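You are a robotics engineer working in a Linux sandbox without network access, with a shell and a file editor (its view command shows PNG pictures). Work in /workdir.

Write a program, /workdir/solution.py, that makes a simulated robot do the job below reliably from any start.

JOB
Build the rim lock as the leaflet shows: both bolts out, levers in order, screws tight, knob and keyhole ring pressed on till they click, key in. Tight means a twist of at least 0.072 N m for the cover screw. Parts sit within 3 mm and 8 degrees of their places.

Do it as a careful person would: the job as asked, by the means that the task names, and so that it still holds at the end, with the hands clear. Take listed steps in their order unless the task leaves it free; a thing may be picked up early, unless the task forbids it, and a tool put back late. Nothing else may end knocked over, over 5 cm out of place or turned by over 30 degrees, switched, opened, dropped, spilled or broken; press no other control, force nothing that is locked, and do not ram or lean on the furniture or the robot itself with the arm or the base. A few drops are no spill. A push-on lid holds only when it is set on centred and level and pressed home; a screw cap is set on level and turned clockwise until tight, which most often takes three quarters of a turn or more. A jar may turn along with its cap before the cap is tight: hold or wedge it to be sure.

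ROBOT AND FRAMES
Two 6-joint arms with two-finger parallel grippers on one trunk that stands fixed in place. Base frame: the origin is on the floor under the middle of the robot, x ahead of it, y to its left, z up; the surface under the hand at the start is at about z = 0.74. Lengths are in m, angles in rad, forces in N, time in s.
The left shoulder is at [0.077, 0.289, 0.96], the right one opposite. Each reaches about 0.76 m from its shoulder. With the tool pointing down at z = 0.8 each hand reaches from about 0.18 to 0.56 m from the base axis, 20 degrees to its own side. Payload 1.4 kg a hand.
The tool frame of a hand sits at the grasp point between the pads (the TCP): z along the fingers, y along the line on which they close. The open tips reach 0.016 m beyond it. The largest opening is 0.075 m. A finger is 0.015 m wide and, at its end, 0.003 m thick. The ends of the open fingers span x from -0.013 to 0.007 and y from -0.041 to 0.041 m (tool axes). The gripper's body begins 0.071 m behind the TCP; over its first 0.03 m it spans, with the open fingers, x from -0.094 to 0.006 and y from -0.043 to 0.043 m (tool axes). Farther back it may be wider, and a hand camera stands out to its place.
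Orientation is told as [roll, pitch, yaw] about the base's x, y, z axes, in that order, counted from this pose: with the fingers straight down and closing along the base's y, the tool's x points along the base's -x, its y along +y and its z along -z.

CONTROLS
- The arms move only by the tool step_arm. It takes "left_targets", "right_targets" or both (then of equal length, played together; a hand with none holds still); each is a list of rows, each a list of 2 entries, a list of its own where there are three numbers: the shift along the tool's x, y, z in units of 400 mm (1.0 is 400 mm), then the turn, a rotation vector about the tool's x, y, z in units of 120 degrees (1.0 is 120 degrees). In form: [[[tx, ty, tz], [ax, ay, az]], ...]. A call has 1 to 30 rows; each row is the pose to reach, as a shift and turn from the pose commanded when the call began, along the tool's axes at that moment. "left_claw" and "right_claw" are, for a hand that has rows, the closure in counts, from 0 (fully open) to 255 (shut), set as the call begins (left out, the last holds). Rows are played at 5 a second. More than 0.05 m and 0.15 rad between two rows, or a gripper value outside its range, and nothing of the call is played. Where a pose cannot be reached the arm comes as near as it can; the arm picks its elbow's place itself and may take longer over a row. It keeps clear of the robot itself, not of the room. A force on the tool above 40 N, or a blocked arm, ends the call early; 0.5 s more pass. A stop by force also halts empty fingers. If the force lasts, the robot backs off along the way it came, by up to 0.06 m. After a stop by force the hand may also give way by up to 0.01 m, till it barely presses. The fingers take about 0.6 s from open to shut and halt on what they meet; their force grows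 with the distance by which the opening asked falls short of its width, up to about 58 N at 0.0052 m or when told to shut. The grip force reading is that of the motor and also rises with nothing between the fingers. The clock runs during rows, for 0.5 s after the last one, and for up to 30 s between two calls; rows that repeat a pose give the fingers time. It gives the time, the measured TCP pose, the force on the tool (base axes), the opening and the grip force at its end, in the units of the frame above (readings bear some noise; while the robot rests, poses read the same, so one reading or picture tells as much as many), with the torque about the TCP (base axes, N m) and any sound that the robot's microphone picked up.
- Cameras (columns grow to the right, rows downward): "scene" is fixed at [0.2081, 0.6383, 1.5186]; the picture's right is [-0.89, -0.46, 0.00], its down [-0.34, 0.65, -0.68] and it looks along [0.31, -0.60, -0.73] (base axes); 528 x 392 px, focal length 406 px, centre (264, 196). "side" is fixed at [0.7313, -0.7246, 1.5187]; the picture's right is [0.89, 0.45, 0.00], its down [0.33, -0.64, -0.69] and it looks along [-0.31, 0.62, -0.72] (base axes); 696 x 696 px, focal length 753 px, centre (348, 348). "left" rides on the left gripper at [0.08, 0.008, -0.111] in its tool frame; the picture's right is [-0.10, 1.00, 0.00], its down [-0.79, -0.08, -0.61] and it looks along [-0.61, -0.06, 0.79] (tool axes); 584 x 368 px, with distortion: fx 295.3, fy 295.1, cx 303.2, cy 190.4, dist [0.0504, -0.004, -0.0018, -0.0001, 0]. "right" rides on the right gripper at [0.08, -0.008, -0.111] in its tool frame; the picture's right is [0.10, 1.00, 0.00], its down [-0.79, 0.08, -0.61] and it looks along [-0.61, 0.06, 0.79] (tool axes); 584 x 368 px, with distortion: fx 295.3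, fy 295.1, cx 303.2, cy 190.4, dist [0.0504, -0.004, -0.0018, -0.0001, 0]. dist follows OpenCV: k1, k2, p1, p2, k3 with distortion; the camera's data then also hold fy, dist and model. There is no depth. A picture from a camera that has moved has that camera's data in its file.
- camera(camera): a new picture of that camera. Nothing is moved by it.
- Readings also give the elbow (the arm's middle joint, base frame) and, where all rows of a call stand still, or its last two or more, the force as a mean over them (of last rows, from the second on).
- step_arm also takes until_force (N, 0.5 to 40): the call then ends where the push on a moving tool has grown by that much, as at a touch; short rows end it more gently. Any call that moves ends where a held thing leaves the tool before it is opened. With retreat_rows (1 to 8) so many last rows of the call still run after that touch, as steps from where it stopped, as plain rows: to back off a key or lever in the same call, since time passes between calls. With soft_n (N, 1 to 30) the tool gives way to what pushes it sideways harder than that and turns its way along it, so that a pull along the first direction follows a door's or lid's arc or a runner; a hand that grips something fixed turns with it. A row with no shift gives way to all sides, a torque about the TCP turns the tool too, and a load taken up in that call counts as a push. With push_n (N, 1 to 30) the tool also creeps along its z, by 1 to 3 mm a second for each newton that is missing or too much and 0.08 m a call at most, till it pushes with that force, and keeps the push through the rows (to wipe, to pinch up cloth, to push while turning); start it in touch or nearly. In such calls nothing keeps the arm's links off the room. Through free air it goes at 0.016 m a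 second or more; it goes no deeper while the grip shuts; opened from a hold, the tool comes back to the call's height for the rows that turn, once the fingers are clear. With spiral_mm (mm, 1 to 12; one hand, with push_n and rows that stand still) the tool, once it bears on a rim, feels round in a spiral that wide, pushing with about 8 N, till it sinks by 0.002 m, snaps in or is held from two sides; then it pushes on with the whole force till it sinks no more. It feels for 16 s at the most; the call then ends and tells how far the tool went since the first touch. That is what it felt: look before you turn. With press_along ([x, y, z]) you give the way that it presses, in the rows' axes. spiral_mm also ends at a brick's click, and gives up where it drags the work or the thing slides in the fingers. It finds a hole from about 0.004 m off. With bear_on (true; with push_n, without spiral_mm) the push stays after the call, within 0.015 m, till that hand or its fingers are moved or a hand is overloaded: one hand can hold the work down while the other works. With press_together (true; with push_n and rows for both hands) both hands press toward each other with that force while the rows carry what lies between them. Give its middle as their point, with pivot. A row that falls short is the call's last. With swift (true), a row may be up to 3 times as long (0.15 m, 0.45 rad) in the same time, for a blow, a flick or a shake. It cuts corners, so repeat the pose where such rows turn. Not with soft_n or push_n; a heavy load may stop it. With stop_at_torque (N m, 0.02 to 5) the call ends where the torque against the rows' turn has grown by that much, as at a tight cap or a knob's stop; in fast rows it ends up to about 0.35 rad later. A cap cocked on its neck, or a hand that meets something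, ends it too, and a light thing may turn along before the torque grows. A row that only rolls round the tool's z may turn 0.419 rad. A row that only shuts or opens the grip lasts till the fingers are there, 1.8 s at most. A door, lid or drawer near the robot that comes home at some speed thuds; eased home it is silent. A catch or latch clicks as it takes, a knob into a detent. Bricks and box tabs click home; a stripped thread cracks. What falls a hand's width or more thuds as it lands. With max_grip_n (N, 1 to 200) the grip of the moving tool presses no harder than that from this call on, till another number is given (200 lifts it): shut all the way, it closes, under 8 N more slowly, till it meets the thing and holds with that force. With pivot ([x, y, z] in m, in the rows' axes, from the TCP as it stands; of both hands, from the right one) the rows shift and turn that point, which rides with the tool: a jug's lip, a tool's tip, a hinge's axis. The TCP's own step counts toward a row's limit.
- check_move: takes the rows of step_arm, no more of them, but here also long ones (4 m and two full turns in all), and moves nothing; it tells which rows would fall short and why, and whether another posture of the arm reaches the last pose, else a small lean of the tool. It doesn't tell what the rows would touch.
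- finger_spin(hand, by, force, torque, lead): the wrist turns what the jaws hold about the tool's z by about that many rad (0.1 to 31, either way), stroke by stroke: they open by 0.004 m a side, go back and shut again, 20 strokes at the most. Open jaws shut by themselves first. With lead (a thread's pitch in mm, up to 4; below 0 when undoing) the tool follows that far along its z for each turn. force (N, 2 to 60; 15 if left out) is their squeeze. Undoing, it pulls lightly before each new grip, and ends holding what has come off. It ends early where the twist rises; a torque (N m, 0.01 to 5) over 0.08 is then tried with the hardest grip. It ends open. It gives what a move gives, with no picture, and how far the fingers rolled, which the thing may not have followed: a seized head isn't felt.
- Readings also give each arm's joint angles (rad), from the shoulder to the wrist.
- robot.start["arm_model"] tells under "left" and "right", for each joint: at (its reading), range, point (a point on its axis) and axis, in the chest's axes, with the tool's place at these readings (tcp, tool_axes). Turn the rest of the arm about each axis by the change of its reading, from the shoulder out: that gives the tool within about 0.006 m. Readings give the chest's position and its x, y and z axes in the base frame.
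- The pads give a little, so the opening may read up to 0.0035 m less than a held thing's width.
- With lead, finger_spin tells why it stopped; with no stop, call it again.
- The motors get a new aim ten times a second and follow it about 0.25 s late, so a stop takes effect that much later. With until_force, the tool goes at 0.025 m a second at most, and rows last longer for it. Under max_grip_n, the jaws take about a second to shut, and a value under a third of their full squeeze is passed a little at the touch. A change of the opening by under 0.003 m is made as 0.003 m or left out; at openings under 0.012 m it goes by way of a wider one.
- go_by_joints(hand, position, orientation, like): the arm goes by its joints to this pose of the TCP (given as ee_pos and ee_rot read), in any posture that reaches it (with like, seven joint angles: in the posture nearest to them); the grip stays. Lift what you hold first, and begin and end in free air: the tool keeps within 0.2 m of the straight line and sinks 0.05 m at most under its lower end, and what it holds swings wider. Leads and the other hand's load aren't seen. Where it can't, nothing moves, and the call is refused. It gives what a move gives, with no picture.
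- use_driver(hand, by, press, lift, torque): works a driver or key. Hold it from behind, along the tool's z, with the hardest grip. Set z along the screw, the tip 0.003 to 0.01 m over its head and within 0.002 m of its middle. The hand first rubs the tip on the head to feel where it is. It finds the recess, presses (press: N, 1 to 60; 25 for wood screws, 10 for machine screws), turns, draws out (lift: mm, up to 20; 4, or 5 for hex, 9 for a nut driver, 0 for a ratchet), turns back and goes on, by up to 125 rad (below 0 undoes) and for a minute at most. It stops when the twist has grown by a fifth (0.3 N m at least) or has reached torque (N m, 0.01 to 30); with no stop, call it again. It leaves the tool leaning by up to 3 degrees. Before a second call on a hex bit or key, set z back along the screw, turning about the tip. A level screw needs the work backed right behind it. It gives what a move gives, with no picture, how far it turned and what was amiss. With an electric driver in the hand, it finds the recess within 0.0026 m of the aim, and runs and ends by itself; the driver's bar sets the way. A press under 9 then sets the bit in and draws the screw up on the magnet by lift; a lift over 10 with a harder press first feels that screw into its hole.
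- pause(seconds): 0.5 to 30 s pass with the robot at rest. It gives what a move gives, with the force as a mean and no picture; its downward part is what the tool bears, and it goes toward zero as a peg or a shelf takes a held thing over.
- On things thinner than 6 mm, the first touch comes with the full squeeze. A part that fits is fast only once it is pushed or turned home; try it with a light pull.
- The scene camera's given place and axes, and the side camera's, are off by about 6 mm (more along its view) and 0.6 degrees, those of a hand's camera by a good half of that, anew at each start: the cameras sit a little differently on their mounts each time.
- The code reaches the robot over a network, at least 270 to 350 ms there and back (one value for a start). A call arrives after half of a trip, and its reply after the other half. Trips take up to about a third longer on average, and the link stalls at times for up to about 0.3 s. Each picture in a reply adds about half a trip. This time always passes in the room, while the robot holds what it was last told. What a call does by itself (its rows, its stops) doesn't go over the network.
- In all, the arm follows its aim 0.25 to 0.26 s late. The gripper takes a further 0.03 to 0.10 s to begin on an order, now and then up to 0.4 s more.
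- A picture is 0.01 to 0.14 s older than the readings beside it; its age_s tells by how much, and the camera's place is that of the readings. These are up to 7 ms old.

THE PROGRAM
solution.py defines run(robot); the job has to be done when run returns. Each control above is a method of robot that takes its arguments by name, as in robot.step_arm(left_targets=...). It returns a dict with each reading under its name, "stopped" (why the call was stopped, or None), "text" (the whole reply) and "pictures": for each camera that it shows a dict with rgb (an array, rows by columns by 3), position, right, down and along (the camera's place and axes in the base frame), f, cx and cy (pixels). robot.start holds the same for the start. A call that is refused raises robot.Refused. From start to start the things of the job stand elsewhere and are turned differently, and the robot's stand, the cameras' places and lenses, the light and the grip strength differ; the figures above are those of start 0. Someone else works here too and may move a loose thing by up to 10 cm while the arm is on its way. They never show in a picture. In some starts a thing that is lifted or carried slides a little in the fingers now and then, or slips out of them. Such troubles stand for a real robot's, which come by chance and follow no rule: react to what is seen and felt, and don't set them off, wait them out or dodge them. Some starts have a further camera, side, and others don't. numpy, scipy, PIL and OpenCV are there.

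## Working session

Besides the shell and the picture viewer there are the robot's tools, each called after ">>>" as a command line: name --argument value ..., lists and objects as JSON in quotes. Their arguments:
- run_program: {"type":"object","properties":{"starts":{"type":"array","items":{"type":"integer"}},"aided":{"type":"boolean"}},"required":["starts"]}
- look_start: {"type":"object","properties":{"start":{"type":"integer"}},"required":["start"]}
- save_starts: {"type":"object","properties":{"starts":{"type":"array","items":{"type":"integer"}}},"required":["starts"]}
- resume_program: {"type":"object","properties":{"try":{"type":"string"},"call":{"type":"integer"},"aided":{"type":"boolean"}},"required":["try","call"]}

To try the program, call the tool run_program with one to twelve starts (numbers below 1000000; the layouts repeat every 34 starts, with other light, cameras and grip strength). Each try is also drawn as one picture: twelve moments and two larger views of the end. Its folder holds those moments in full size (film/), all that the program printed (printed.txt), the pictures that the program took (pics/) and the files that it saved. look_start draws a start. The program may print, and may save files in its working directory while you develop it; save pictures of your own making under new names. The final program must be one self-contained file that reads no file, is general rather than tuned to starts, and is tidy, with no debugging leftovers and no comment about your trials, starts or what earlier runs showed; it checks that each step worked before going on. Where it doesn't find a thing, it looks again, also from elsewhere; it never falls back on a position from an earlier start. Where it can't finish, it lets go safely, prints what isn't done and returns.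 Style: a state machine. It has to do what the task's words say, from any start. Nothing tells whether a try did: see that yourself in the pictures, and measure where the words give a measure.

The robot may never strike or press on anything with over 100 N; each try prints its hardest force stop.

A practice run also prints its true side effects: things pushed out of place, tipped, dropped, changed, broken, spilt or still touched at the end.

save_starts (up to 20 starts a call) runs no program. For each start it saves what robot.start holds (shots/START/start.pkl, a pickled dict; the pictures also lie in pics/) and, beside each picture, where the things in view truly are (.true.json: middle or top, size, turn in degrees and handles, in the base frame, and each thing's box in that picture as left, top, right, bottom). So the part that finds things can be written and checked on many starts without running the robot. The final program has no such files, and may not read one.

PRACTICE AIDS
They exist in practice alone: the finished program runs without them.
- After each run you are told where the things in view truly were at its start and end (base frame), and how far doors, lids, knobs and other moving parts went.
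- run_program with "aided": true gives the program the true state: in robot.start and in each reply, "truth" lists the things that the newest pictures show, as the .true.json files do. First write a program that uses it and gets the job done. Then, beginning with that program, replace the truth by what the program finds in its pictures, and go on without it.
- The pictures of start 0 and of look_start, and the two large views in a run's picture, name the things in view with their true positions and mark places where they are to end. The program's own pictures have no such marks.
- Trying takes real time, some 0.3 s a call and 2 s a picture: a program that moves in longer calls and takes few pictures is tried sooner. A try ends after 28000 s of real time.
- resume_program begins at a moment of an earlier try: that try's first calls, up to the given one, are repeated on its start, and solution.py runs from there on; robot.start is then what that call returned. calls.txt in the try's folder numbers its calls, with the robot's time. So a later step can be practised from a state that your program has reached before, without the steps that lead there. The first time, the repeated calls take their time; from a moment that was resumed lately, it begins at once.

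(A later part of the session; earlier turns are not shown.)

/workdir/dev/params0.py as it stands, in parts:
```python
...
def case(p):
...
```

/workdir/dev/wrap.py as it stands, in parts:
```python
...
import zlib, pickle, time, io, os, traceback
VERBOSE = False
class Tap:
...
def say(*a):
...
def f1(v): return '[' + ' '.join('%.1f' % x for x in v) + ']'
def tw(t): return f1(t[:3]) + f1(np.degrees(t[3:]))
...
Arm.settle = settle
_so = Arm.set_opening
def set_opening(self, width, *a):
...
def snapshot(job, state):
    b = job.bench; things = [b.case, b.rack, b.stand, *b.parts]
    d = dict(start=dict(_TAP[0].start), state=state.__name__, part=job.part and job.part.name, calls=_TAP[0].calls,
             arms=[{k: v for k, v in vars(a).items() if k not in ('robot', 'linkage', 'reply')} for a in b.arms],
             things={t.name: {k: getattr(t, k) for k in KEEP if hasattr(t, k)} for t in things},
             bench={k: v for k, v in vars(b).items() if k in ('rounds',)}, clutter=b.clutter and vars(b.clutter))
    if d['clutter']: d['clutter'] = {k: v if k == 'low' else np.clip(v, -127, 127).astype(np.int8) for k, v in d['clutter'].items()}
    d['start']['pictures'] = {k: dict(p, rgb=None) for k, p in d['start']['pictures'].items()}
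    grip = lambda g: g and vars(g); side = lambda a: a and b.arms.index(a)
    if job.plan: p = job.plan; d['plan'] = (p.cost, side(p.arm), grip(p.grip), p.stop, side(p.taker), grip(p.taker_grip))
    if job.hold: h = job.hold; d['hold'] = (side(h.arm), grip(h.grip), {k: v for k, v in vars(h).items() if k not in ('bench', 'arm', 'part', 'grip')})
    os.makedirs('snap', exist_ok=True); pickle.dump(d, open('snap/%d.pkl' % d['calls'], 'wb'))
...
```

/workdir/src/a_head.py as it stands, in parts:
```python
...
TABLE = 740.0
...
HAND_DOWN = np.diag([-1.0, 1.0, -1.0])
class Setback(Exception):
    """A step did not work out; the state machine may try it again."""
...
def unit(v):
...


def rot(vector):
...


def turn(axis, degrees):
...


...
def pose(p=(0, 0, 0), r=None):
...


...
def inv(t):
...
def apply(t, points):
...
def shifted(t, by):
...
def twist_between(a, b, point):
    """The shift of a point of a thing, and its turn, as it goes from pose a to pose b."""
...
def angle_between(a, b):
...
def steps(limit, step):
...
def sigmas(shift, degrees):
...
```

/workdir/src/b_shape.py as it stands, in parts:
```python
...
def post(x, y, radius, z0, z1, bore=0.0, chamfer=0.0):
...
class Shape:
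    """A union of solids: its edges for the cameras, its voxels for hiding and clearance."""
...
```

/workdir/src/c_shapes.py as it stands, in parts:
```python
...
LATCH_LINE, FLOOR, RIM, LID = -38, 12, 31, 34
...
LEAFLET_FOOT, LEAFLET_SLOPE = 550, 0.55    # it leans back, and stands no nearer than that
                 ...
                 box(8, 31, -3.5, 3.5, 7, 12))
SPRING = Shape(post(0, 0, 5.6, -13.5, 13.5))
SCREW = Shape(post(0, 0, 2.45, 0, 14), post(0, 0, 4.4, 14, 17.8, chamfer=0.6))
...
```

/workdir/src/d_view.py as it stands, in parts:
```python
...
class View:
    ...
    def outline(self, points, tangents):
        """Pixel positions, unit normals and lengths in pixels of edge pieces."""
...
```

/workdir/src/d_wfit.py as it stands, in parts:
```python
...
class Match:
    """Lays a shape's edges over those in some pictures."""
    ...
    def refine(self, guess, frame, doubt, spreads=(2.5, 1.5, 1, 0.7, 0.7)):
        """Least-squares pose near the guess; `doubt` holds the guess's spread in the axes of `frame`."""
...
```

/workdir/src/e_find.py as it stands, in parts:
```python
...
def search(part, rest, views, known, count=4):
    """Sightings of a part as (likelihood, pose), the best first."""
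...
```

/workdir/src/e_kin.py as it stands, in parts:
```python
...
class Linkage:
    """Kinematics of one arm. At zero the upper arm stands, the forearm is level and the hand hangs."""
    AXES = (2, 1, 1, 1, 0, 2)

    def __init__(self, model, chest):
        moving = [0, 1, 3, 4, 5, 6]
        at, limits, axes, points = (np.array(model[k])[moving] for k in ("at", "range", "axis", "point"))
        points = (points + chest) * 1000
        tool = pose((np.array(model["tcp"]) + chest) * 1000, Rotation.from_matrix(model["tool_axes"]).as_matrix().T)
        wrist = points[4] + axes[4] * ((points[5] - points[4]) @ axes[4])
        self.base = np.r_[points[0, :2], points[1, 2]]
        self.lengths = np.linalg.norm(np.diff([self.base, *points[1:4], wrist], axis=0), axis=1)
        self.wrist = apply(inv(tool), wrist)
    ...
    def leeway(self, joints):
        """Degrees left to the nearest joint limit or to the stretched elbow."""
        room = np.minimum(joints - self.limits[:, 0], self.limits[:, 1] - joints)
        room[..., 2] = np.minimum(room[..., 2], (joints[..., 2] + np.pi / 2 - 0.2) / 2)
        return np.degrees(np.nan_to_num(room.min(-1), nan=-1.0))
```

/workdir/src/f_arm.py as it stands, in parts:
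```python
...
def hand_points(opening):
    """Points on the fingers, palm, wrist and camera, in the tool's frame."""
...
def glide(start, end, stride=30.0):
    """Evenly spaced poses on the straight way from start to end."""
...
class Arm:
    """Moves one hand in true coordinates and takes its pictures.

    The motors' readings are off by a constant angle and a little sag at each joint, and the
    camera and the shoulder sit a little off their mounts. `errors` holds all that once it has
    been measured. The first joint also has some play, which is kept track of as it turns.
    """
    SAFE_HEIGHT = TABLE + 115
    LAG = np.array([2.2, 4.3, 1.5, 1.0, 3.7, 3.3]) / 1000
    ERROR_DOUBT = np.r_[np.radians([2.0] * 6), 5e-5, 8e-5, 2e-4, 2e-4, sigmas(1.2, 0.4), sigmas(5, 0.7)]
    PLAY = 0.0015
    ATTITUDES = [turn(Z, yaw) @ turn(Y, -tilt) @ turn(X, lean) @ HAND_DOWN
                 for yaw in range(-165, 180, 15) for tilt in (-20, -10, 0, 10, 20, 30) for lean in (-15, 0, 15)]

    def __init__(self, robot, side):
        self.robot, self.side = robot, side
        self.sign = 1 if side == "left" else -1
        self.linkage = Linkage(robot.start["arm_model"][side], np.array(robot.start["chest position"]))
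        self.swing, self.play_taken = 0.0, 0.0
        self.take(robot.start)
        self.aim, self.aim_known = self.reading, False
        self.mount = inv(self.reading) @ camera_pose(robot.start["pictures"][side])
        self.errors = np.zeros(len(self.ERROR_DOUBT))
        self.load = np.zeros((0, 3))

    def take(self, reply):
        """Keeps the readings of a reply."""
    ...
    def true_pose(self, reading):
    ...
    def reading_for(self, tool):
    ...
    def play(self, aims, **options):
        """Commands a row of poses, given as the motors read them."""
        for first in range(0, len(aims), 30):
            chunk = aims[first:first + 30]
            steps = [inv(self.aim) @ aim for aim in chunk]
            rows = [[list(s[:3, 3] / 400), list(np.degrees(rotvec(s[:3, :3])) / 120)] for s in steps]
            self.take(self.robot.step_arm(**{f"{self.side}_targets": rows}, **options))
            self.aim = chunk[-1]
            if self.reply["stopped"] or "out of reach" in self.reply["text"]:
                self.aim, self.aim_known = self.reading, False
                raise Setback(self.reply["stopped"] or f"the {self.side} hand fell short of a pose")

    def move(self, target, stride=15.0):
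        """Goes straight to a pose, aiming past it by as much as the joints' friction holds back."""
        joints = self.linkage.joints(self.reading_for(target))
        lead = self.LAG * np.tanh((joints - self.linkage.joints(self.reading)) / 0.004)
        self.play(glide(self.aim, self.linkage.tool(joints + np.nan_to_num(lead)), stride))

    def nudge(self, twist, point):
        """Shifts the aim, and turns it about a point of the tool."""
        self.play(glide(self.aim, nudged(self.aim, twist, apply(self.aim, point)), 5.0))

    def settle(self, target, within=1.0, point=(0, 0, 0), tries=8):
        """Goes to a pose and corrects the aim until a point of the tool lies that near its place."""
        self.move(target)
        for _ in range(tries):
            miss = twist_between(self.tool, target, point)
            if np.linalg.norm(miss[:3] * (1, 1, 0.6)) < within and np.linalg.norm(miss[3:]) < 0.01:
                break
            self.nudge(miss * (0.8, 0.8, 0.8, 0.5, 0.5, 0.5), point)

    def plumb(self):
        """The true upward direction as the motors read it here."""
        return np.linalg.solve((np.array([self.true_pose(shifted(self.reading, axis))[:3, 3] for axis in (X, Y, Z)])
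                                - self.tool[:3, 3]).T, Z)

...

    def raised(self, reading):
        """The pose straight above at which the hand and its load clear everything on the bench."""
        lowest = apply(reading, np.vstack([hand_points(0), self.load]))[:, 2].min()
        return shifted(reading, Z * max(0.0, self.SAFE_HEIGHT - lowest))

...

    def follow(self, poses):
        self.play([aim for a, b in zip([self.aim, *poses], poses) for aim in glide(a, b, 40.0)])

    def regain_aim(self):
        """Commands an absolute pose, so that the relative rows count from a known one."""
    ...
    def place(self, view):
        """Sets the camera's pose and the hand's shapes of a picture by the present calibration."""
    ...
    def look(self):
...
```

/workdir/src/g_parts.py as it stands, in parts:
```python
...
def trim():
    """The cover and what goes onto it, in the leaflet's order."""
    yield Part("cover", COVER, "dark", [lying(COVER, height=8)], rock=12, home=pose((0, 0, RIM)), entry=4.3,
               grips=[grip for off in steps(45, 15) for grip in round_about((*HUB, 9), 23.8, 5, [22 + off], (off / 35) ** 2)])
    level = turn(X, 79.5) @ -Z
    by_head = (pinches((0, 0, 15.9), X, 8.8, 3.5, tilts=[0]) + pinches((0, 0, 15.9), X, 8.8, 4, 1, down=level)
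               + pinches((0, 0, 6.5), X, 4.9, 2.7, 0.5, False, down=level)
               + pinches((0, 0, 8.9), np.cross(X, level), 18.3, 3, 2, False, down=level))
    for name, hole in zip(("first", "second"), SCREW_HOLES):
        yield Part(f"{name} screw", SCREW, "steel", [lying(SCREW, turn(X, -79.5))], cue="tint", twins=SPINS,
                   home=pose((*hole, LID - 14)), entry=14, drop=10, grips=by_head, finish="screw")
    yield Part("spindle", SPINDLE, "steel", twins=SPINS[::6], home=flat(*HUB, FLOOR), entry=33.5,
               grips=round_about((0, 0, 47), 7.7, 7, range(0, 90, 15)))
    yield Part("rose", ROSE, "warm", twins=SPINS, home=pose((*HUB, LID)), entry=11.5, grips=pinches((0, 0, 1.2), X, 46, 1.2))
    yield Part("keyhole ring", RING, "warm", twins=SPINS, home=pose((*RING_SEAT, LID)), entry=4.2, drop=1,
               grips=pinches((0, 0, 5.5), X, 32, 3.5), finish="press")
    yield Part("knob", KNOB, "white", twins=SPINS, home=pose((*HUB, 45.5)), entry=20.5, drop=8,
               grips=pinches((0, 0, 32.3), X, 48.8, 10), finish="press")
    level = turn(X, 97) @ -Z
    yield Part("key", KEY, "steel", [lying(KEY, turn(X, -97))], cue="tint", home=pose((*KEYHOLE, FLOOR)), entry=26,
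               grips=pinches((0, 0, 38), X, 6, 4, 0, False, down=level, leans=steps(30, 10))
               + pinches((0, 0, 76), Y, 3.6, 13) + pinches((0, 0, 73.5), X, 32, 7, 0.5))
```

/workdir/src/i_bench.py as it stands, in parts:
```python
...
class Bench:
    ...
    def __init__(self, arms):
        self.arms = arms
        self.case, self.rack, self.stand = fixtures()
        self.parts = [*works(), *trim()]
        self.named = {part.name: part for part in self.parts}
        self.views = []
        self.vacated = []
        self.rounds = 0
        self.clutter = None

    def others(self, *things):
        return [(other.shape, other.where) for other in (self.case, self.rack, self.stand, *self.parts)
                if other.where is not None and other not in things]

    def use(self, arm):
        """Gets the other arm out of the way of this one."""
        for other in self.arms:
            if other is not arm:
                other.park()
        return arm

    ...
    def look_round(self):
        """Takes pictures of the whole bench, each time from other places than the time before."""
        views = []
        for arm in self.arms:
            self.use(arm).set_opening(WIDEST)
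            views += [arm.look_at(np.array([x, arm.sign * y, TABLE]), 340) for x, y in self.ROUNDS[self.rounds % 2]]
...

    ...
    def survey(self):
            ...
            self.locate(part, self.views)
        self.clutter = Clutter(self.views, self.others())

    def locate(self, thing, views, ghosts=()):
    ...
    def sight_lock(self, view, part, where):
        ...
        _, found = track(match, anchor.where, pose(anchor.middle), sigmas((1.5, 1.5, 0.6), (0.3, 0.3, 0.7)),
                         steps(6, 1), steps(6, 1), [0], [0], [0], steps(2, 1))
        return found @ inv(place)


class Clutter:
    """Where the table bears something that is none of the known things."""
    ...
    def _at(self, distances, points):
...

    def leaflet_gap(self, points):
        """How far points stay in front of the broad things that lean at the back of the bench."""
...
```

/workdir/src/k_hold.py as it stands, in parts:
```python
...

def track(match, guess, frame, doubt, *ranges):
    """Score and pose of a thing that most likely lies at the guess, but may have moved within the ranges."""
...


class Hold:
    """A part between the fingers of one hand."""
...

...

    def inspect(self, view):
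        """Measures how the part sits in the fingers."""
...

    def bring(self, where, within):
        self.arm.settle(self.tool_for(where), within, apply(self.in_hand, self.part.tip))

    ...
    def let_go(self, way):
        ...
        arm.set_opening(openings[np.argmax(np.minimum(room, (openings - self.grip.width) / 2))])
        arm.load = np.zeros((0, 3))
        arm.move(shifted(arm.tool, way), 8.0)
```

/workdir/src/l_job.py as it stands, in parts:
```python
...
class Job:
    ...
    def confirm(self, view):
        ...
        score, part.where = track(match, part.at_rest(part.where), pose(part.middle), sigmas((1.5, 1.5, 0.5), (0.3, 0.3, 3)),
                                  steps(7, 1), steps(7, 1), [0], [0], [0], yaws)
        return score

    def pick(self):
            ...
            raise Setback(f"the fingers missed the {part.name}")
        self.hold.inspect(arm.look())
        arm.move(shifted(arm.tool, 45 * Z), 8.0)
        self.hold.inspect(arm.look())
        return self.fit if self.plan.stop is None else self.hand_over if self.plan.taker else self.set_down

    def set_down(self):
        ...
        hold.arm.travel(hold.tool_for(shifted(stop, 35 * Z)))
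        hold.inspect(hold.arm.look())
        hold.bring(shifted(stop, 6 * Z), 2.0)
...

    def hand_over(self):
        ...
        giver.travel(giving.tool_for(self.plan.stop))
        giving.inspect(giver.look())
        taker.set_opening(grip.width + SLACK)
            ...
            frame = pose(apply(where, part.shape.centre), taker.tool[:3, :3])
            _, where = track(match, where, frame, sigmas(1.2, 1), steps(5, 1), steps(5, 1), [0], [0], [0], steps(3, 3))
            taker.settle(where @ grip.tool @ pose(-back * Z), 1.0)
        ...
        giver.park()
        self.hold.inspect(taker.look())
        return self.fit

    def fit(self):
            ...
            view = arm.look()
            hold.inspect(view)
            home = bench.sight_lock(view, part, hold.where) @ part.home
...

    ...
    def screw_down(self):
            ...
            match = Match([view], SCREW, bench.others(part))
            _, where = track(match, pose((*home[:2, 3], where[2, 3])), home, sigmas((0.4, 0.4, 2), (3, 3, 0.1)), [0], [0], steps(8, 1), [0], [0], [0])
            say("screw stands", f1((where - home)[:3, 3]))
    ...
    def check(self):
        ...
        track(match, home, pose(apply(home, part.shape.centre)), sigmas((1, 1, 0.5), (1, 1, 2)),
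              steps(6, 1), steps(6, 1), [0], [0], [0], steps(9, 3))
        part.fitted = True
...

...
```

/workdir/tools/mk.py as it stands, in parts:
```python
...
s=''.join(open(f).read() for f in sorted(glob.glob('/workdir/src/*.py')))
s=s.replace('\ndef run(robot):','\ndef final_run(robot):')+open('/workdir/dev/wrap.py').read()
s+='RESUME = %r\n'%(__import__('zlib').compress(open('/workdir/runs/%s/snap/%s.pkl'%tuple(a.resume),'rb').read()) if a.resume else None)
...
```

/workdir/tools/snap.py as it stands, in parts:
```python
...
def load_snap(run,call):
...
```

```bash
cd /workdir && export OMP_NUM_THREADS=1 && cat > tools/sub.py <<'E'
def sub(f,a,b):
    f='/workdir/src/'+f if '/' not in f else f
    s=open(f).read(); assert s.count(a)==1,(f,a,s.count(a)); open(f,'w').write(s.replace(a,b))
def cut(f,start,end,new):
    """replaces from `start` up to (not including) `end`"""
    f='/workdir/src/'+f if '/' not in f else f
    s=open(f).read(); assert s.count(start)==1,(f,start,s.count(start)); i=s.index(start); j=s.index(end,i+1) if end else len(s); open(f,'w').write(s[:i]+new+s[j:])
E
python - <<'E'
import sys; sys.path.insert(0,'tools')
from sub import *
sub('f_arm.py','    SAFE_HEIGHT = TABLE + 115\n','    SAFE_HEIGHT, HEADROOM = TABLE + 125, 22\n')
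sub('f_arm.py','''        self.load = np.zeros((0, 3))

    def take''','''        self.load, self.droop = np.zeros((0, 3)), np.zeros(6)
        self.roof = lambda points: self.SAFE_HEIGHT - self.HEADROOM

    def take''')
cut('f_arm.py','    def move(self','    def nudge','''    def lead(self, start, end):
        """By how much the joints' friction holds them back at the end of a move."""
        return np.nan_to_num(self.LAG * np.tanh((end - start) / 0.004))

    def move(self, target, stride=15.0):
        """Goes straight to a pose, aiming past it by as much as friction and the load hold back."""
        joints = self.linkage.joints(self.reading_for(target))
        joints += self.lead(self.linkage.joints(self.reading), joints) + self.droop
        self.play(glide(self.aim, self.linkage.tool(joints), stride))

''')
cut('f_arm.py','    def settle(self','    def plumb','''    def settle(self, target, within=1.0, point=(0, 0, 0)):
        """Goes to a pose and corrects the aim, but never by much, until a point of the tool lies that near its place."""
        self.move(target)
        corrected = np.zeros(6)
        for _ in range(6):
            miss = twist_between(self.tool, target, point)
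            step = miss * (0.8, 0.8, 0.8, 0.5, 0.5, 0.5)
            corrected += step
            if np.linalg.norm(miss[:3] * (1, 1, 0.6)) < within and np.linalg.norm(miss[3:]) < 0.01:
                break
            if np.linalg.norm(corrected[:3]) > 9:
                break
            self.nudge(step, point)
        if np.linalg.norm(twist_between(self.tool, target, point)[:3]) > 5:
            raise Setback(f"something is in the way of the {self.side} hand")

''')
cut('f_arm.py','    def raised(self','    def follow','''    def outline(self, joints):
        """Where the points of the hand and of its load truly are at some joint angles."""
        return apply(self.true_pose(self.linkage.tool(joints)), np.vstack([hand_points(self.opening), self.load]))

    def lifted(self, joints, rise):
        """Joint angles with the tool that much higher. Near its limits the arm draws in and the wrist gives way."""
        inward = -turn(Z, np.degrees(joints[0])) @ X
        options = self.linkage.joints(np.array([shifted(self.linkage.tool(joints), Z * rise + inward * by)
                                                for by in np.linspace(0, rise, 8)]))
        bent = np.nan_to_num(options[:, 2], nan=-np.pi) > min(joints[2], self.linkage.STRETCHED + 0.06) - 1e-6
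        chosen = options[bent.argmax()] if bent.any() else joints
        return np.clip(chosen, self.linkage.limits[:, 0] + 0.02, self.linkage.limits[:, 1] - 0.02)

    def route(self, start, end, level):
        """Joint angles for the way up, across and down, with the hand and its load crossing above a level."""
        def climb(joints):
            rise = max(0.0, level - self.outline(joints)[:, 2].min())
            return [self.lifted(joints, by) for by in np.linspace(0, rise, int(rise / 20) + 2)]
        up, down = climb(start), climb(end)
        across = np.linspace(up[-1], down[-1], int(np.abs(down[-1] - up[-1]).max() / 0.07) + 2)
        return up, [climb(joints)[-1] for joints in across], down[::-1]

    def travel(self, target):
        """Goes to a pose in free air, no higher than it takes to clear what lies beneath the way."""
        start, end = self.linkage.joints(self.reading), self.linkage.joints(self.reading_for(target))
        points = np.vstack([self.outline(joints) for joints in self.route(start, end, self.SAFE_HEIGHT)[1]])
        spare = (points[:, 2] - self.roof(points)).min() - self.HEADROOM
        up, across, down = self.route(start, end, self.SAFE_HEIGHT - max(spare, 0))
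        if not self.aim_known:
            self.follow(self.linkage.tool(np.array(up)))
            self.regain_aim()
            up = up[-1:]
        way = np.array([*up[1:], *across, *down]) + self.droop
        self.follow(self.linkage.tool(way))
        if len(self.load):
            behind = way[-1] - self.linkage.joints(self.reading) - self.lead(way[-3], way[-1])
            self.droop = behind - np.clip(behind, -self.LAG, self.LAG)

    def unload(self):
        self.load, self.droop = np.zeros((0, 3)), np.zeros(6)

''')
sub('e_kin.py','    AXES = (2, 1, 1, 1, 0, 2)\n','    AXES = (2, 1, 1, 1, 0, 2)\n    STRETCHED = 0.2 - np.pi / 2\n')
sub('e_kin.py','(joints[..., 2] + np.pi / 2 - 0.2) / 2','(joints[..., 2] - self.STRETCHED) / 2')
sub('k_hold.py','        arm.load = np.zeros((0, 3))\n','        arm.unload()\n')
sub('i_bench.py','''        self.clutter = Clutter(self.views, self.others())
''','''        self.clutter = Clutter(self.views, self.others())
''')
sub('i_bench.py','''    def use(self, arm):''','''    def roof(self, points):
        """The height of whatever stands on the bench beneath or beside each point."""
        if self.clutter is None:
            return Arm.SAFE_HEIGHT - Arm.HEADROOM
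        heights = self.clutter.roof(points)
        for shape, where in self.others():
            corners = apply(where, np.vstack(shape.corners))
            near = ((points > corners.min(0) - 20) & (points < corners.max(0) + 20))[:, :2].all(1)
            heights[near] = np.maximum(heights[near], corners[:, 2].max())
        return heights

    def use(self, arm):''')
sub('i_bench.py','''        self.clutter = None

''','''        self.clutter = None
        for arm in arms:
            arm.roof = self.roof

''')
sub('i_bench.py','''    def leaflet_gap(self''','''    def roof(self, points):
        tall = np.where(points[..., 0] > LEAFLET_FOOT + 80, 100, self.HEIGHT + 10)
        return TABLE + np.where(self._at(self.to_any, points) < 20, tall, 10)

    def leaflet_gap(self''')
sub('c_shapes.py','SPRING = Shape(post(0, 0, 5.6, -13.5, 13.5))','SPRING = Shape(post(0, 0, 5.6, -13.5, 13.5, bore=3.9))')
sub('g_parts.py','home=pose((0, 0, RIM)), entry=4.3,','home=pose((0, 0, RIM)), entry=4.3, tip=(-46, 0, 0),')
cut('k_hold.py','def track(','class Hold','''def track(match, guess, frame, doubt, *searches):
    """Score and pose of a thing that most likely lies at the guess, but may have moved within some ranges."""
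    spreads = (1.5, 1, 0.7, 0.7)
    near = match.refine(guess, frame, doubt, spreads)
    best = match.score(near), near
    bar = 1.15 * best[0] + 0.03
    for ranges in searches:
        far = match.refine(match.search(guess, frame, *ranges), frame, 3 * doubt, spreads)
        if (score := match.score(far)) > bar:
            best, bar = (score, far), score
    return best


''')
cut('k_hold.py','    def inspect','    def bring','''    def inspect(self, view, cue):
        """Measures how the part sits in the fingers."""
        tool, where = self.arm.tool, self.where
        up = (where[:3, :3] @ self.part.home[2, :3]) if self.grip.final else Z
        frame = pose(apply(tool, Z * 10), np.c_[unit(np.cross(tool[:3, 1], up)), tool[:3, 1],
                                                unit(np.cross(np.cross(tool[:3, 1], up), tool[:3, 1]))])
        match = Match([view], self.part.shape, self.bench.others(self.part), cue)
        score, where = track(match, where, frame, sigmas((0.7, 0.4, 0.6), (0.7, 1.5, 1.5)),
                             (steps(6, 1), steps(1, 1), steps(6, 2), [0], steps(12, 2), steps(2, 2)),
                             (steps(2, 1), steps(1, 1), steps(2, 2), [0], steps(6, 2), steps(20, 1)))
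        self.in_hand = inv(tool) @ where
        self.arm.load = apply(self.in_hand, self.part.shape.skin[::len(self.part.shape.skin) // 200 + 1])
        self.part.where = None
        return score

''')
s=open('src/l_job.py').read()
s=s.replace('self.hold.inspect(arm.look())','self.hold.inspect(arm.look(), part.cue)').replace('hold.inspect(hold.arm.look())','hold.inspect(hold.arm.look(), self.part.cue)')
s=s.replace('giving.inspect(giver.look())','giving.inspect(giver.look(), part.cue)').replace('self.hold.inspect(taker.look())','self.hold.inspect(taker.look(), part.cue)').replace('hold.inspect(view)','hold.inspect(view, "shade")')
s=s.replace('steps(7, 1), steps(7, 1), [0], [0], [0], yaws)','(steps(7, 1), steps(7, 1), [0], [0], [0], yaws))').replace('steps(5, 1), steps(5, 1), [0], [0], [0], steps(3, 3))','(steps(5, 1), steps(5, 1), [0], [0], [0], steps(3, 3)))')
s=s.replace('steps(6, 1), steps(6, 1), [0], [0], [0], steps(9, 3))','(steps(6, 1), steps(6, 1), [0], [0], [0], steps(9, 3)))').replace('[0], [0], steps(8, 1), [0], [0], [0])','([0], [0], steps(8, 1), [0], [0], [0]))')
open('src/l_job.py','w').write(s)
sub('i_bench.py','steps(6, 1), steps(6, 1), [0], [0], [0], steps(2, 1))','(steps(6, 1), steps(6, 1), [0], [0], [0], steps(2, 1)))')
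sub('dev/wrap.py',"if k not in ('robot', 'linkage', 'reply')","if k not in ('robot', 'linkage', 'reply', 'roof')")
sub('dev/wrap.py',"VERBOSE = False","VERBOSE = True")
sub('dev/wrap.py',"_so = Arm.set_opening","""_travel = Arm.travel
def travel(self, target):
    t = _TAP[0].t; _travel(self, target); say('    travel %s %.1f s' % (self.side, _TAP[0].t - t), tw(twist_between(target, self.tool, (0, 0, 0))), 'droop', f1(self.droop * 1000) if self.droop.any() else '')
Arm.travel = travel
_so = Arm.set_opening""")
E
grep -n "def follow" -A3 src/f_arm.py
cat > tools/dry.py <<'E'
"""A kinematic stand-in for the robot, to catch coding slips in the moves."""
from snap import *
class Dry:
    def __init__(s,arms): s.arms={a.side:a for a in arms}; s.P={a.side:a.aim.copy() for a in arms}; s.op={a.side:a.opening/1000 for a in arms}; s.trace=[]
    def reply(s):
        r=dict(stopped=None,text='')
        for k,T in s.P.items(): r[k+'_ee_pos']=T[:3,3]/1000; r[k+'_ee_rot']=Rotation.from_matrix(T[:3,:3]@HAND_DOWN).as_euler('xyz'); r[k+'_opening']=s.op[k]
        return r
    def step_arm(s,**kw):
        for k in s.P:
            if k+'_targets' in kw:
                T0=s.P[k]; assert len(kw[k+'_targets'])<=30
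                for t,a in kw[k+'_targets']:
                    T=T0@pose(np.array(t)*400,rot(np.radians(np.array(a)*120))); assert np.linalg.norm((T-s.P[k])[:3,3])<50 and angle_between(T,s.P[k])<8.6; s.P[k]=T; s.trace.append(T)
            if k+'_claw' in kw: s.op[k]=.075*(1-kw[k+'_claw']/255)
        return s.reply()
    def go_by_joints(s,**kw): return s.reply()
def dry(B):
    r=Dry(B.arms)
    for a in B.arms: a.robot=r
    return r
E
cat > /tmp/t.py <<'E'
import sys; sys.path.insert(0,'/workdir/tools')
from dry import *
j=load_snap('016_start7',171); B=j.bench; r=dry(B); a=B.arms[0]; h=j.d['hold']; p=B.named['red lever']; p.where=None
t=time.time(); a.travel(shifted(B.case.where@p.home,Z*34)@inv(h[2]['in_hand'])); print(time.time()-t)
for T in r.trace: print(T[:3,3].round(),np.degrees(a.linkage.joints(T)).round(),a.outline(a.linkage.joints(T))[:,2].min().round())
E
python /tmp/t.py
```

```text
208:    def follow(self, poses):
209-        self.play([aim for a, b in zip([self.aim, *poses], poses) for aim in glide(a, b, 40.0)])
210-
211-    def regain_aim(self):
0.10828423500061035
[499.  69. 826.] [ 38.  71. -76. -15.  17.  47.] 801.0
[499.  69. 826.] [ 38.  71. -76. -15.  17.  47.] 801.0
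[501.  62. 828.] [ 38.  69. -72. -16.  17.  48.] 802.0
[502.  55. 829.] [ 37.  67. -69. -18.  17.  48.] 804.0
[502.  48. 830.] [ 36.  65. -65. -19.  18.  49.] 805.0
[501.  41. 831.] [ 36.  63. -61. -21.  18.  49.] 806.0
[500.  33. 832.] [ 35.  61. -57. -22.  18.  50.] 807.0
[499.  25. 832.] [ 35.  59. -53. -24.  18.  50.] 808.0
[497.  16. 833.] [ 34.  57. -49. -25.  18.  51.] 809.0
[494.   8. 833.] [ 33.  55. -46. -27.  18.  52.] 809.0
[491.  -1. 833.] [ 33.  53. -42. -28.  18.  52.] 809.0
[487.  -9. 833.] [ 32.  50. -38. -30.  18.  53.] 809.0
[483. -18. 833.] [ 32.  48. -34. -31.  18.  53.] 809.0
[478. -28. 833.] [ 31.  46. -30. -33.  18.  54.] 809.0
[473. -37. 832.] [ 30.  44. -26. -34.  18.  54.] 809.0
[467. -46. 831.] [ 30.  42. -23. -36.  18.  55.] 808.0
[460. -55. 830.] [ 29.  40. -19. -38.  18.  56.] 808.0
[453. -65. 829.] [ 29.  38. -15. -39.  19.  56.] 807.0
[446. -74. 828.] [ 28.  36. -11. -41.  19.  57.] 806.0
[438. -84. 826.] [ 27.  34.  -7. -42.  19.  57.] 804.0
[429. -93. 825.] [ 27.  32.  -3. -44.  19.  58.] 803.0
[ 420. -103.  823.] [ 26.  29.   0. -45.  19.  58.] 801.0
[ 410. -112.  821.] [ 26.  27.   4. -47.  19.  59.] 799.0
[ 400. -121.  819.] [ 25.  25.   8. -48.  19.  60.] 797.0
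[ 400. -121.  818.] [ 25.  25.   8. -48.  19.  60.] 797.0
[ 400. -121.  809.] [ 25.  26.   9. -50.  19.  60.] 788.0
```

```bash
cd /workdir && export OMP_NUM_THREADS=1 && python - <<'E'
import sys; sys.path.insert(0,'tools')
from sub import *
cut('f_arm.py','    def lead(self','    def nudge','''    def move(self, target, stride=15.0):
        """Goes straight to a pose, aiming past it by as much as friction and the load hold back."""
        joints = self.linkage.joints(self.reading_for(target))
        joints += np.nan_to_num(self.LAG * np.tanh((joints - self.linkage.joints(self.reading)) / 0.004)) + self.droop
        self.play(glide(self.aim, self.linkage.tool(joints), stride))

''')
cut('f_arm.py','''        way = np.array([*up[1:]''','    def unload','''        self.follow(self.linkage.tool(np.array([*up[1:], *across, *down]) + self.droop))
        if len(self.load):
            self.weigh()

    def weigh(self):
        """Measures, in free air, by how much the load pulls the joints down."""
        behind = np.nan_to_num(self.linkage.joints(self.aim) - self.linkage.joints(self.reading) - self.lag)
        self.droop = behind - np.clip(behind, -self.LAG, self.LAG)

''')
sub('f_arm.py','''            self.aim = chunk[-1]
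''','''            for turned in np.nan_to_num(np.diff(self.linkage.joints(np.array([self.aim, *chunk])), axis=0)):
                self.lag = np.clip(self.lag + turned, -self.LAG, self.LAG)
            self.aim = chunk[-1]
''')
sub('f_arm.py','self.load, self.droop = np.zeros((0, 3)), np.zeros(6)\n        self.roof','self.lag, self.load, self.droop = np.zeros(6), np.zeros((0, 3)), np.zeros(6)\n        self.roof')
sub('f_arm.py','.max() / 0.07) + 2)','.max() / 0.09) + 2)')
sub('l_job.py','''        arm.move(shifted(arm.tool, 45 * Z), 8.0)
''','''        arm.move(shifted(arm.tool, 45 * Z), 8.0)
        arm.weigh()
''')
E
python /tmp/t.py | tail -3; python tools/mk.py --resume 016_start19 404
```

```text
[ 400. -121.  819.] [ 25.  25.   8. -48.  19.  60.] 797.0
[ 400. -121.  818.] [ 25.  25.   8. -48.  19.  60.] 797.0
[ 400. -121.  809.] [ 25.  26.   9. -50.  19.  60.] 788.0
196129
```

>>> resume_program --try "016_start19" --call 404

```text
start 19: the program ran to its end; ended at 860 s after 89 calls; force stops 0; side effects: rim screw0 is still touched; picture: runs/018_start19/film.png
truly, at the start (base frame, m): brass deadbolt middle [0.256, -0.072, 0.749], turned -103.0 degrees; red lock lever middle [0.503, -0.01, 0.755], turned -90.0 degrees; yellow lock lever middle [0.329, -0.01, 0.755], turned -90.0 degrees; green lock lever middle [0.561, -0.01, 0.755], turned -90.0 degrees; blue lock lever middle [0.445, -0.01, 0.755], turned -90.0 degrees; white lock lever middle [0.387, -0.01, 0.755], turned -90.0 degrees; bevelled brass bolt middle [0.282, -0.308, 0.748], turned 62.0 degrees; latch spring middle [0.506, -0.315, 0.746], turned -176.0 degrees; brass follower middle [0.418, -0.314, 0.75], turned -8.0 degrees; black lock cover middle [0.531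, -0.458, 0.761], turned -100.0 degrees; square spindle middle [0.519, 0.116, 0.771], turned -110.0 degrees; brass knob rose middle [0.537, -0.197, 0.744], turned -6.0 degrees; long bit key middle [0.413, 0.337, 0.743], turned -133.0 degrees; cover screw middle [0.586, -0.117, 0.744], turned 99.0 degrees; cover screw middle [0.45, 0.132, 0.744], turned -146.0 degrees; white china knob middle [0.637, 0.118, 0.764], turned 24.0 degrees
truly, at the end (base frame, m): brass deadbolt middle [0.403, -0.17, 0.761], turned -90.0 degrees; red lock lever middle [0.402, -0.191, 0.756], turned -88.0 degrees; yellow lock lever middle [0.403, -0.191, 0.759], turned -90.0 degrees; blue lock lever middle [0.403, -0.191, 0.765], turned -90.0 degrees; white lock lever middle [0.404, -0.191, 0.768], turned -90.0 degrees; bevelled brass bolt middle [0.453, -0.183, 0.76], turned -90.0 degrees; latch spring middle [0.453, -0.159, 0.762], turned 90.0 degrees; brass follower middle [0.444, -0.244, 0.761], turned -90.0 degrees; black lock cover middle [0.416, -0.2, 0.778], turned -90.0 degrees; square spindle middle [0.519, 0.116, 0.771], turned -110.0 degrees; brass knob rose middle [0.537, -0.197, 0.744], turned -6.0 degrees; long bit key middle [0.413, 0.337, 0.743], turned -133.0 degrees; cover screw middle [0.588, -0.111, 0.745], turned -165.0 degrees; cover screw middle [0.45, 0.132, 0.744], turned -146.0 degrees; white china knob middle [0.637, 0.118, 0.764], turned 24.0 degrees; brass keyhole ring middle [0.384, -0.448, 0.744], turned -79.0 degrees
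EXC pick first screw Setback('the fingers missed the first screw')
calls 493 sim 860 real 129 fitted 10
```

```bash
cd /workdir && cat runs/018_start19/log.txt | cut -c1-190 | head -120
```

```text
 404    0.0 == choose spring (real 0 s, cpu 2 s)
 404    0.0    plan right cost 1.4 width 12 at [510.8 -317.3 744.2] tilt 0° direct
 404    0.0 == pick spring (real 0 s, cpu 2 s)
 405  732.3     opening right 26.0 -> 27.4 tool went [0.2 -0.0 -0.2]
 406  734.6     travel right 2.3 s [1.2 -0.0 3.4][-0.0 -0.4 -0.0] droop 
 408  735.9    track v[0] SPRING score 0.31 moved [1.6 1.0 -0.1][-0.0 0.0 0.9]
 409  738.2     opening right 20.0 -> 20.4 tool went [-0.1 0.3 -0.1]
 411  740.5       nudge [-0.9 1.5 -1.1] went [-2.1 1.6 -2.7] strain [-0.9 2.1 -1.9] 
 411  740.5     settled in 2 [-1.0 -0.3 -1.4][-0.1 0.1 0.1]
 413  741.9    track v[1] SPRING score 0.31 moved [0.1 0.6 -0.2][-0.0 0.0 2.4]
 415  744.6       nudge [0.7 0.6 0.4] went [0.8 0.3 0.7] strain [-0.2 2.0 -2.0] 
 415  744.6     settled in 2 [-0.1 -0.5 0.2][0.1 0.1 0.1]
 416  746.4     opening right 0.0 -> 10.4 tool went [0.4 0.0 -0.1]
 418  747.8    track v[2] SPRING score 0.23 moved [-0.2 0.2 0.1][0.1 -0.7 -0.6]
 421  751.8    track v[3] SPRING score 0.32 moved [0.1 0.1 -0.0][0.0 -0.3 -0.4]
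 421  751.8 == fit spring (real 18 s, cpu 2 s)
 422  758.6     travel right 6.8 s [1.0 -1.4 3.0][-0.0 -0.5 -0.1] droop [0.0 0.0 2.2 -4.2 0.0 0.0]
 424  759.9    track v[4] SPRING score 0.43 moved [-0.1 0.2 -0.2][1.6 0.0 0.4]
 424  759.9    track v[4] CASE score 0.50 moved [1.4 0.8 0.1][0.0 0.2 0.1]
 426  762.8       nudge [-0.6 1.3 0.5] went [-0.8 1.5 -0.1] strain [-0.3 1.7 -0.9] off home [1.3 0.8 16.8][-0.0 0.1 -0.0]
 426  762.8     settled in 2 [-0.1 -0.1 -0.7][-0.0 -0.1 -0.1]
 427  764.7       hop [0.0 0.0 0.0] at 
 429  766.0    track v[5] SPRING score 0.38 moved [0.0 0.3 0.0][0.9 0.0 -0.1]
 429  766.0    track v[5] CASE score 0.51 moved [1.9 -0.6 -0.1][0.1 0.2 -0.1]
 430  768.5       hop [-0.3 -3.9 -2.7] at 
 434  773.4      sink from [-2.3 1.7 13.0] to [-1.3 1.4 -1.6] in 4 True
 434  773.4     FEEL spring True calls 4 [-1.3 1.4 -1.6][0.8 -0.2 0.2]
 435  775.0     opening right 15.5 -> 15.4 tool went [0.4 -0.7 0.1]
 436  776.8 == check spring (real 45 s, cpu 3 s)
 438  778.1    track v[6] CASE score 0.48 moved [1.5 0.5 -0.0][0.1 0.2 0.2]
 438  778.1    track v[6] SPRING score 0.23 moved [-0.5 0.3 -0.1][0.0 0.0 1.0]
 438  778.1 == next_part spring (real 47 s, cpu 3 s)
 438  778.1 == choose cover (real 47 s, cpu 3 s)
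 438  778.1    plan right cost 1.9 width 23.8 at [536.1 -459.2 759.9] tilt 19° direct
 438  778.1 == pick cover (real 47 s, cpu 3 s)
 439  780.7     opening right 37.8 -> 38.4 tool went [1.1 -0.2 1.4]
 441  788.7     travel right 8.0 s [1.2 -0.2 3.9][-0.6 -0.1 -0.1] droop 
 443  790.0    track v[7] COVER score 0.46 moved [-0.4 -0.4 0.5][-0.4 -0.1 -0.0]
 444  792.2     opening right 31.8 -> 31.4 tool went [-0.4 0.9 -1.3]
 446  794.6       nudge [0.8 1.0 -0.0] went [0.8 1.1 -0.1] strain [0.3 2.2 -2.5] 
 446  794.6     settled in 2 [-0.2 -0.2 -0.1][-0.1 0.3 0.0]
 448  796.0    track v[8] COVER score 0.40 moved [-0.2 0.9 0.7][-0.2 -0.1 -0.2]
 450  798.6       nudge [0.1 0.6 -0.8] went [-1.2 0.7 -2.4] strain [0.8 2.0 -2.1] 
 451  799.6       nudge [1.0 0.1 1.1] went [0.2 -0.1 0.3] strain [1.6 2.1 -1.3] 
 452  800.8       nudge [0.8 0.1 0.8] went [2.2 -0.7 1.8] strain [0.2 2.9 -2.3] 
 453  801.9       nudge [-0.9 0.7 -0.6] went [-1.6 1.2 -3.1] strain [1.0 2.5 0.2] 
 454  802.9       nudge [0.4 -0.3 1.9] went [0.1 0.7 0.1] strain [1.4 1.5 2.0] 
 455  803.9       nudge [0.4 -0.8 1.8] went [1.2 0.9 3.0] strain [0.5 -0.3 0.7] 
 455  803.9     settled in 7 [0.7 2.0 0.8][0.1 -0.0 0.2]
 456  805.7     opening right 0.0 -> 21.8 tool went [0.1 -0.8 0.2]
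 458  807.0    track v[9] COVER score 0.37 moved [0.6 0.2 0.0][0.1 -0.3 -0.5]
 461  811.1    track v[10] COVER score 0.39 moved [-0.0 0.0 0.0][0.0 0.0 0.0]
 461  811.1 == fit cover (real 76 s, cpu 4 s)
 462  817.2     travel right 6.1 s [-5.6 -3.0 0.2][-0.6 1.2 0.1] droop [0.0 -13.4 -2.0 -27.3 15.9 -1.1]
 464  818.5    track v[11] COVER score 0.46 moved [1.8 1.1 -0.8][0.2 0.0 0.0]
 464  818.5    track v[11] CASE score 0.45 moved [1.0 0.4 0.1][-0.1 0.3 0.1]
 466  821.5       nudge [2.9 1.2 1.9] went [3.0 1.0 0.5] strain [11.7 6.6 9.1] off home [0.6 -0.1 7.5][-0.1 0.7 0.4]
 466  821.5     settled in 2 [-0.6 -0.5 -1.9][-0.1 0.4 0.3]
 467  823.3       hop [0.0 0.0 0.0] at 
 469  824.6    track v[12] COVER score 0.47 moved [0.1 0.0 -0.1][-0.1 -0.0 -0.1]
 469  824.6    track v[12] CASE score 0.45 moved [1.6 -0.5 -0.2][-0.1 0.3 -0.1]
 470  827.4       hop [0.1 -1.0 -2.4] at 
 472  829.8      sink from [0.1 0.7 8.0] to [0.9 1.2 -0.6] in 2 True
 472  829.8     FEEL cover True calls 2 [0.9 1.2 -0.6][0.0 0.0 0.4]
 473  831.6     opening right 34.8 -> 34.7 tool went [4.8 2.5 2.6]
 474  833.2 == check cover (real 106 s, cpu 5 s)
 476  834.5    track v[13] CASE score 0.47 moved [0.2 -0.1 -0.3][-0.1 0.3 -0.0]
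 476  834.5    track v[13] COVER score 0.50 moved [0.7 0.3 -0.6][-0.0 -0.1 0.2]
 476  834.5 == next_part cover (real 108 s, cpu 6 s)
 476  834.5 == choose first screw (real 108 s, cpu 6 s)
 476  834.5    plan right cost 8.3 width 18.3 at [590.6 -117.9 744.2] tilt 22° relay to [361.3 -393.7 742.4]
 476  834.5 == pick first screw (real 108 s, cpu 6 s)
 477  837.8     opening right 32.3 -> 31.9 tool went [-0.5 0.1 0.7]
 478  842.5     travel right 4.7 s [1.2 -2.2 4.1][0.3 -0.1 -0.2] droop 
 480  843.8    track v[14] SCREW score 0.26 moved [0.8 -0.8 0.0][-0.0 0.0 2.0]
 481  846.1     opening right 26.3 -> 25.8 tool went [-0.4 0.3 -1.3]
 482  847.6     settled in 1 [-0.6 0.7 0.5][0.2 0.2 -0.0]
 484  848.9    track v[15] SCREW score 0.25 moved [0.2 -0.2 0.0][0.0 0.0 2.6]
 486  851.7       nudge [1.4 -0.7 -0.6] went [2.8 -0.3 0.6] strain [0.3 -2.0 -3.8] 
 487  852.9       nudge [-0.8 -0.5 -1.1] went [-0.1 -0.1 -1.4] strain [-0.4 -2.3 -3.5] 
 488  854.0       nudge [-0.8 -0.4 0.1] went [-1.1 -0.4 -1.7] strain [-0.0 -2.4 -1.8] 
 489  855.0       nudge [0.1 -0.1 1.4] went [0.5 -1.2 0.1] strain [-0.4 -1.3 -0.5] 
 490  856.0       nudge [-0.3 0.9 1.3] went [-0.6 -0.4 0.0] strain [-0.1 -0.0 0.9] 
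 491  857.0       nudge [0.2 1.2 1.3] went [-0.6 -0.1 1.0] strain [0.6 1.2 1.2] 
 491  857.0     settled in 7 [-0.8 -1.5 -0.6][0.2 0.1 -0.0]
 492  858.0       nudge [0.0 0.0 -2.0] went [-0.1 0.0 -0.7] strain [0.7 1.2 -0.1] 
 493  859.9     opening right 0.0 -> 2.8 tool went [0.3 0.1 1.7]
 493  859.9 Traceback (most recent call last):
  File "solution.py", line 2030, in run
    state = job.step(state) if hasattr(job, 'step') else state()
                                                         ~~~~~^^
  File "solution.py", line 1803, in pick
    raise Setback(f"the fingers missed the {part.name}")
<run_path>.Setback: the fingers missed the first screw
```

```bash
cd /workdir && export OMP_NUM_THREADS=1 && python tools/ev.py 018_start19 14:SCREW 15:SCREW 15:all 12:all 13:all 5:SPRING size=520
```

```text
(no output)
```

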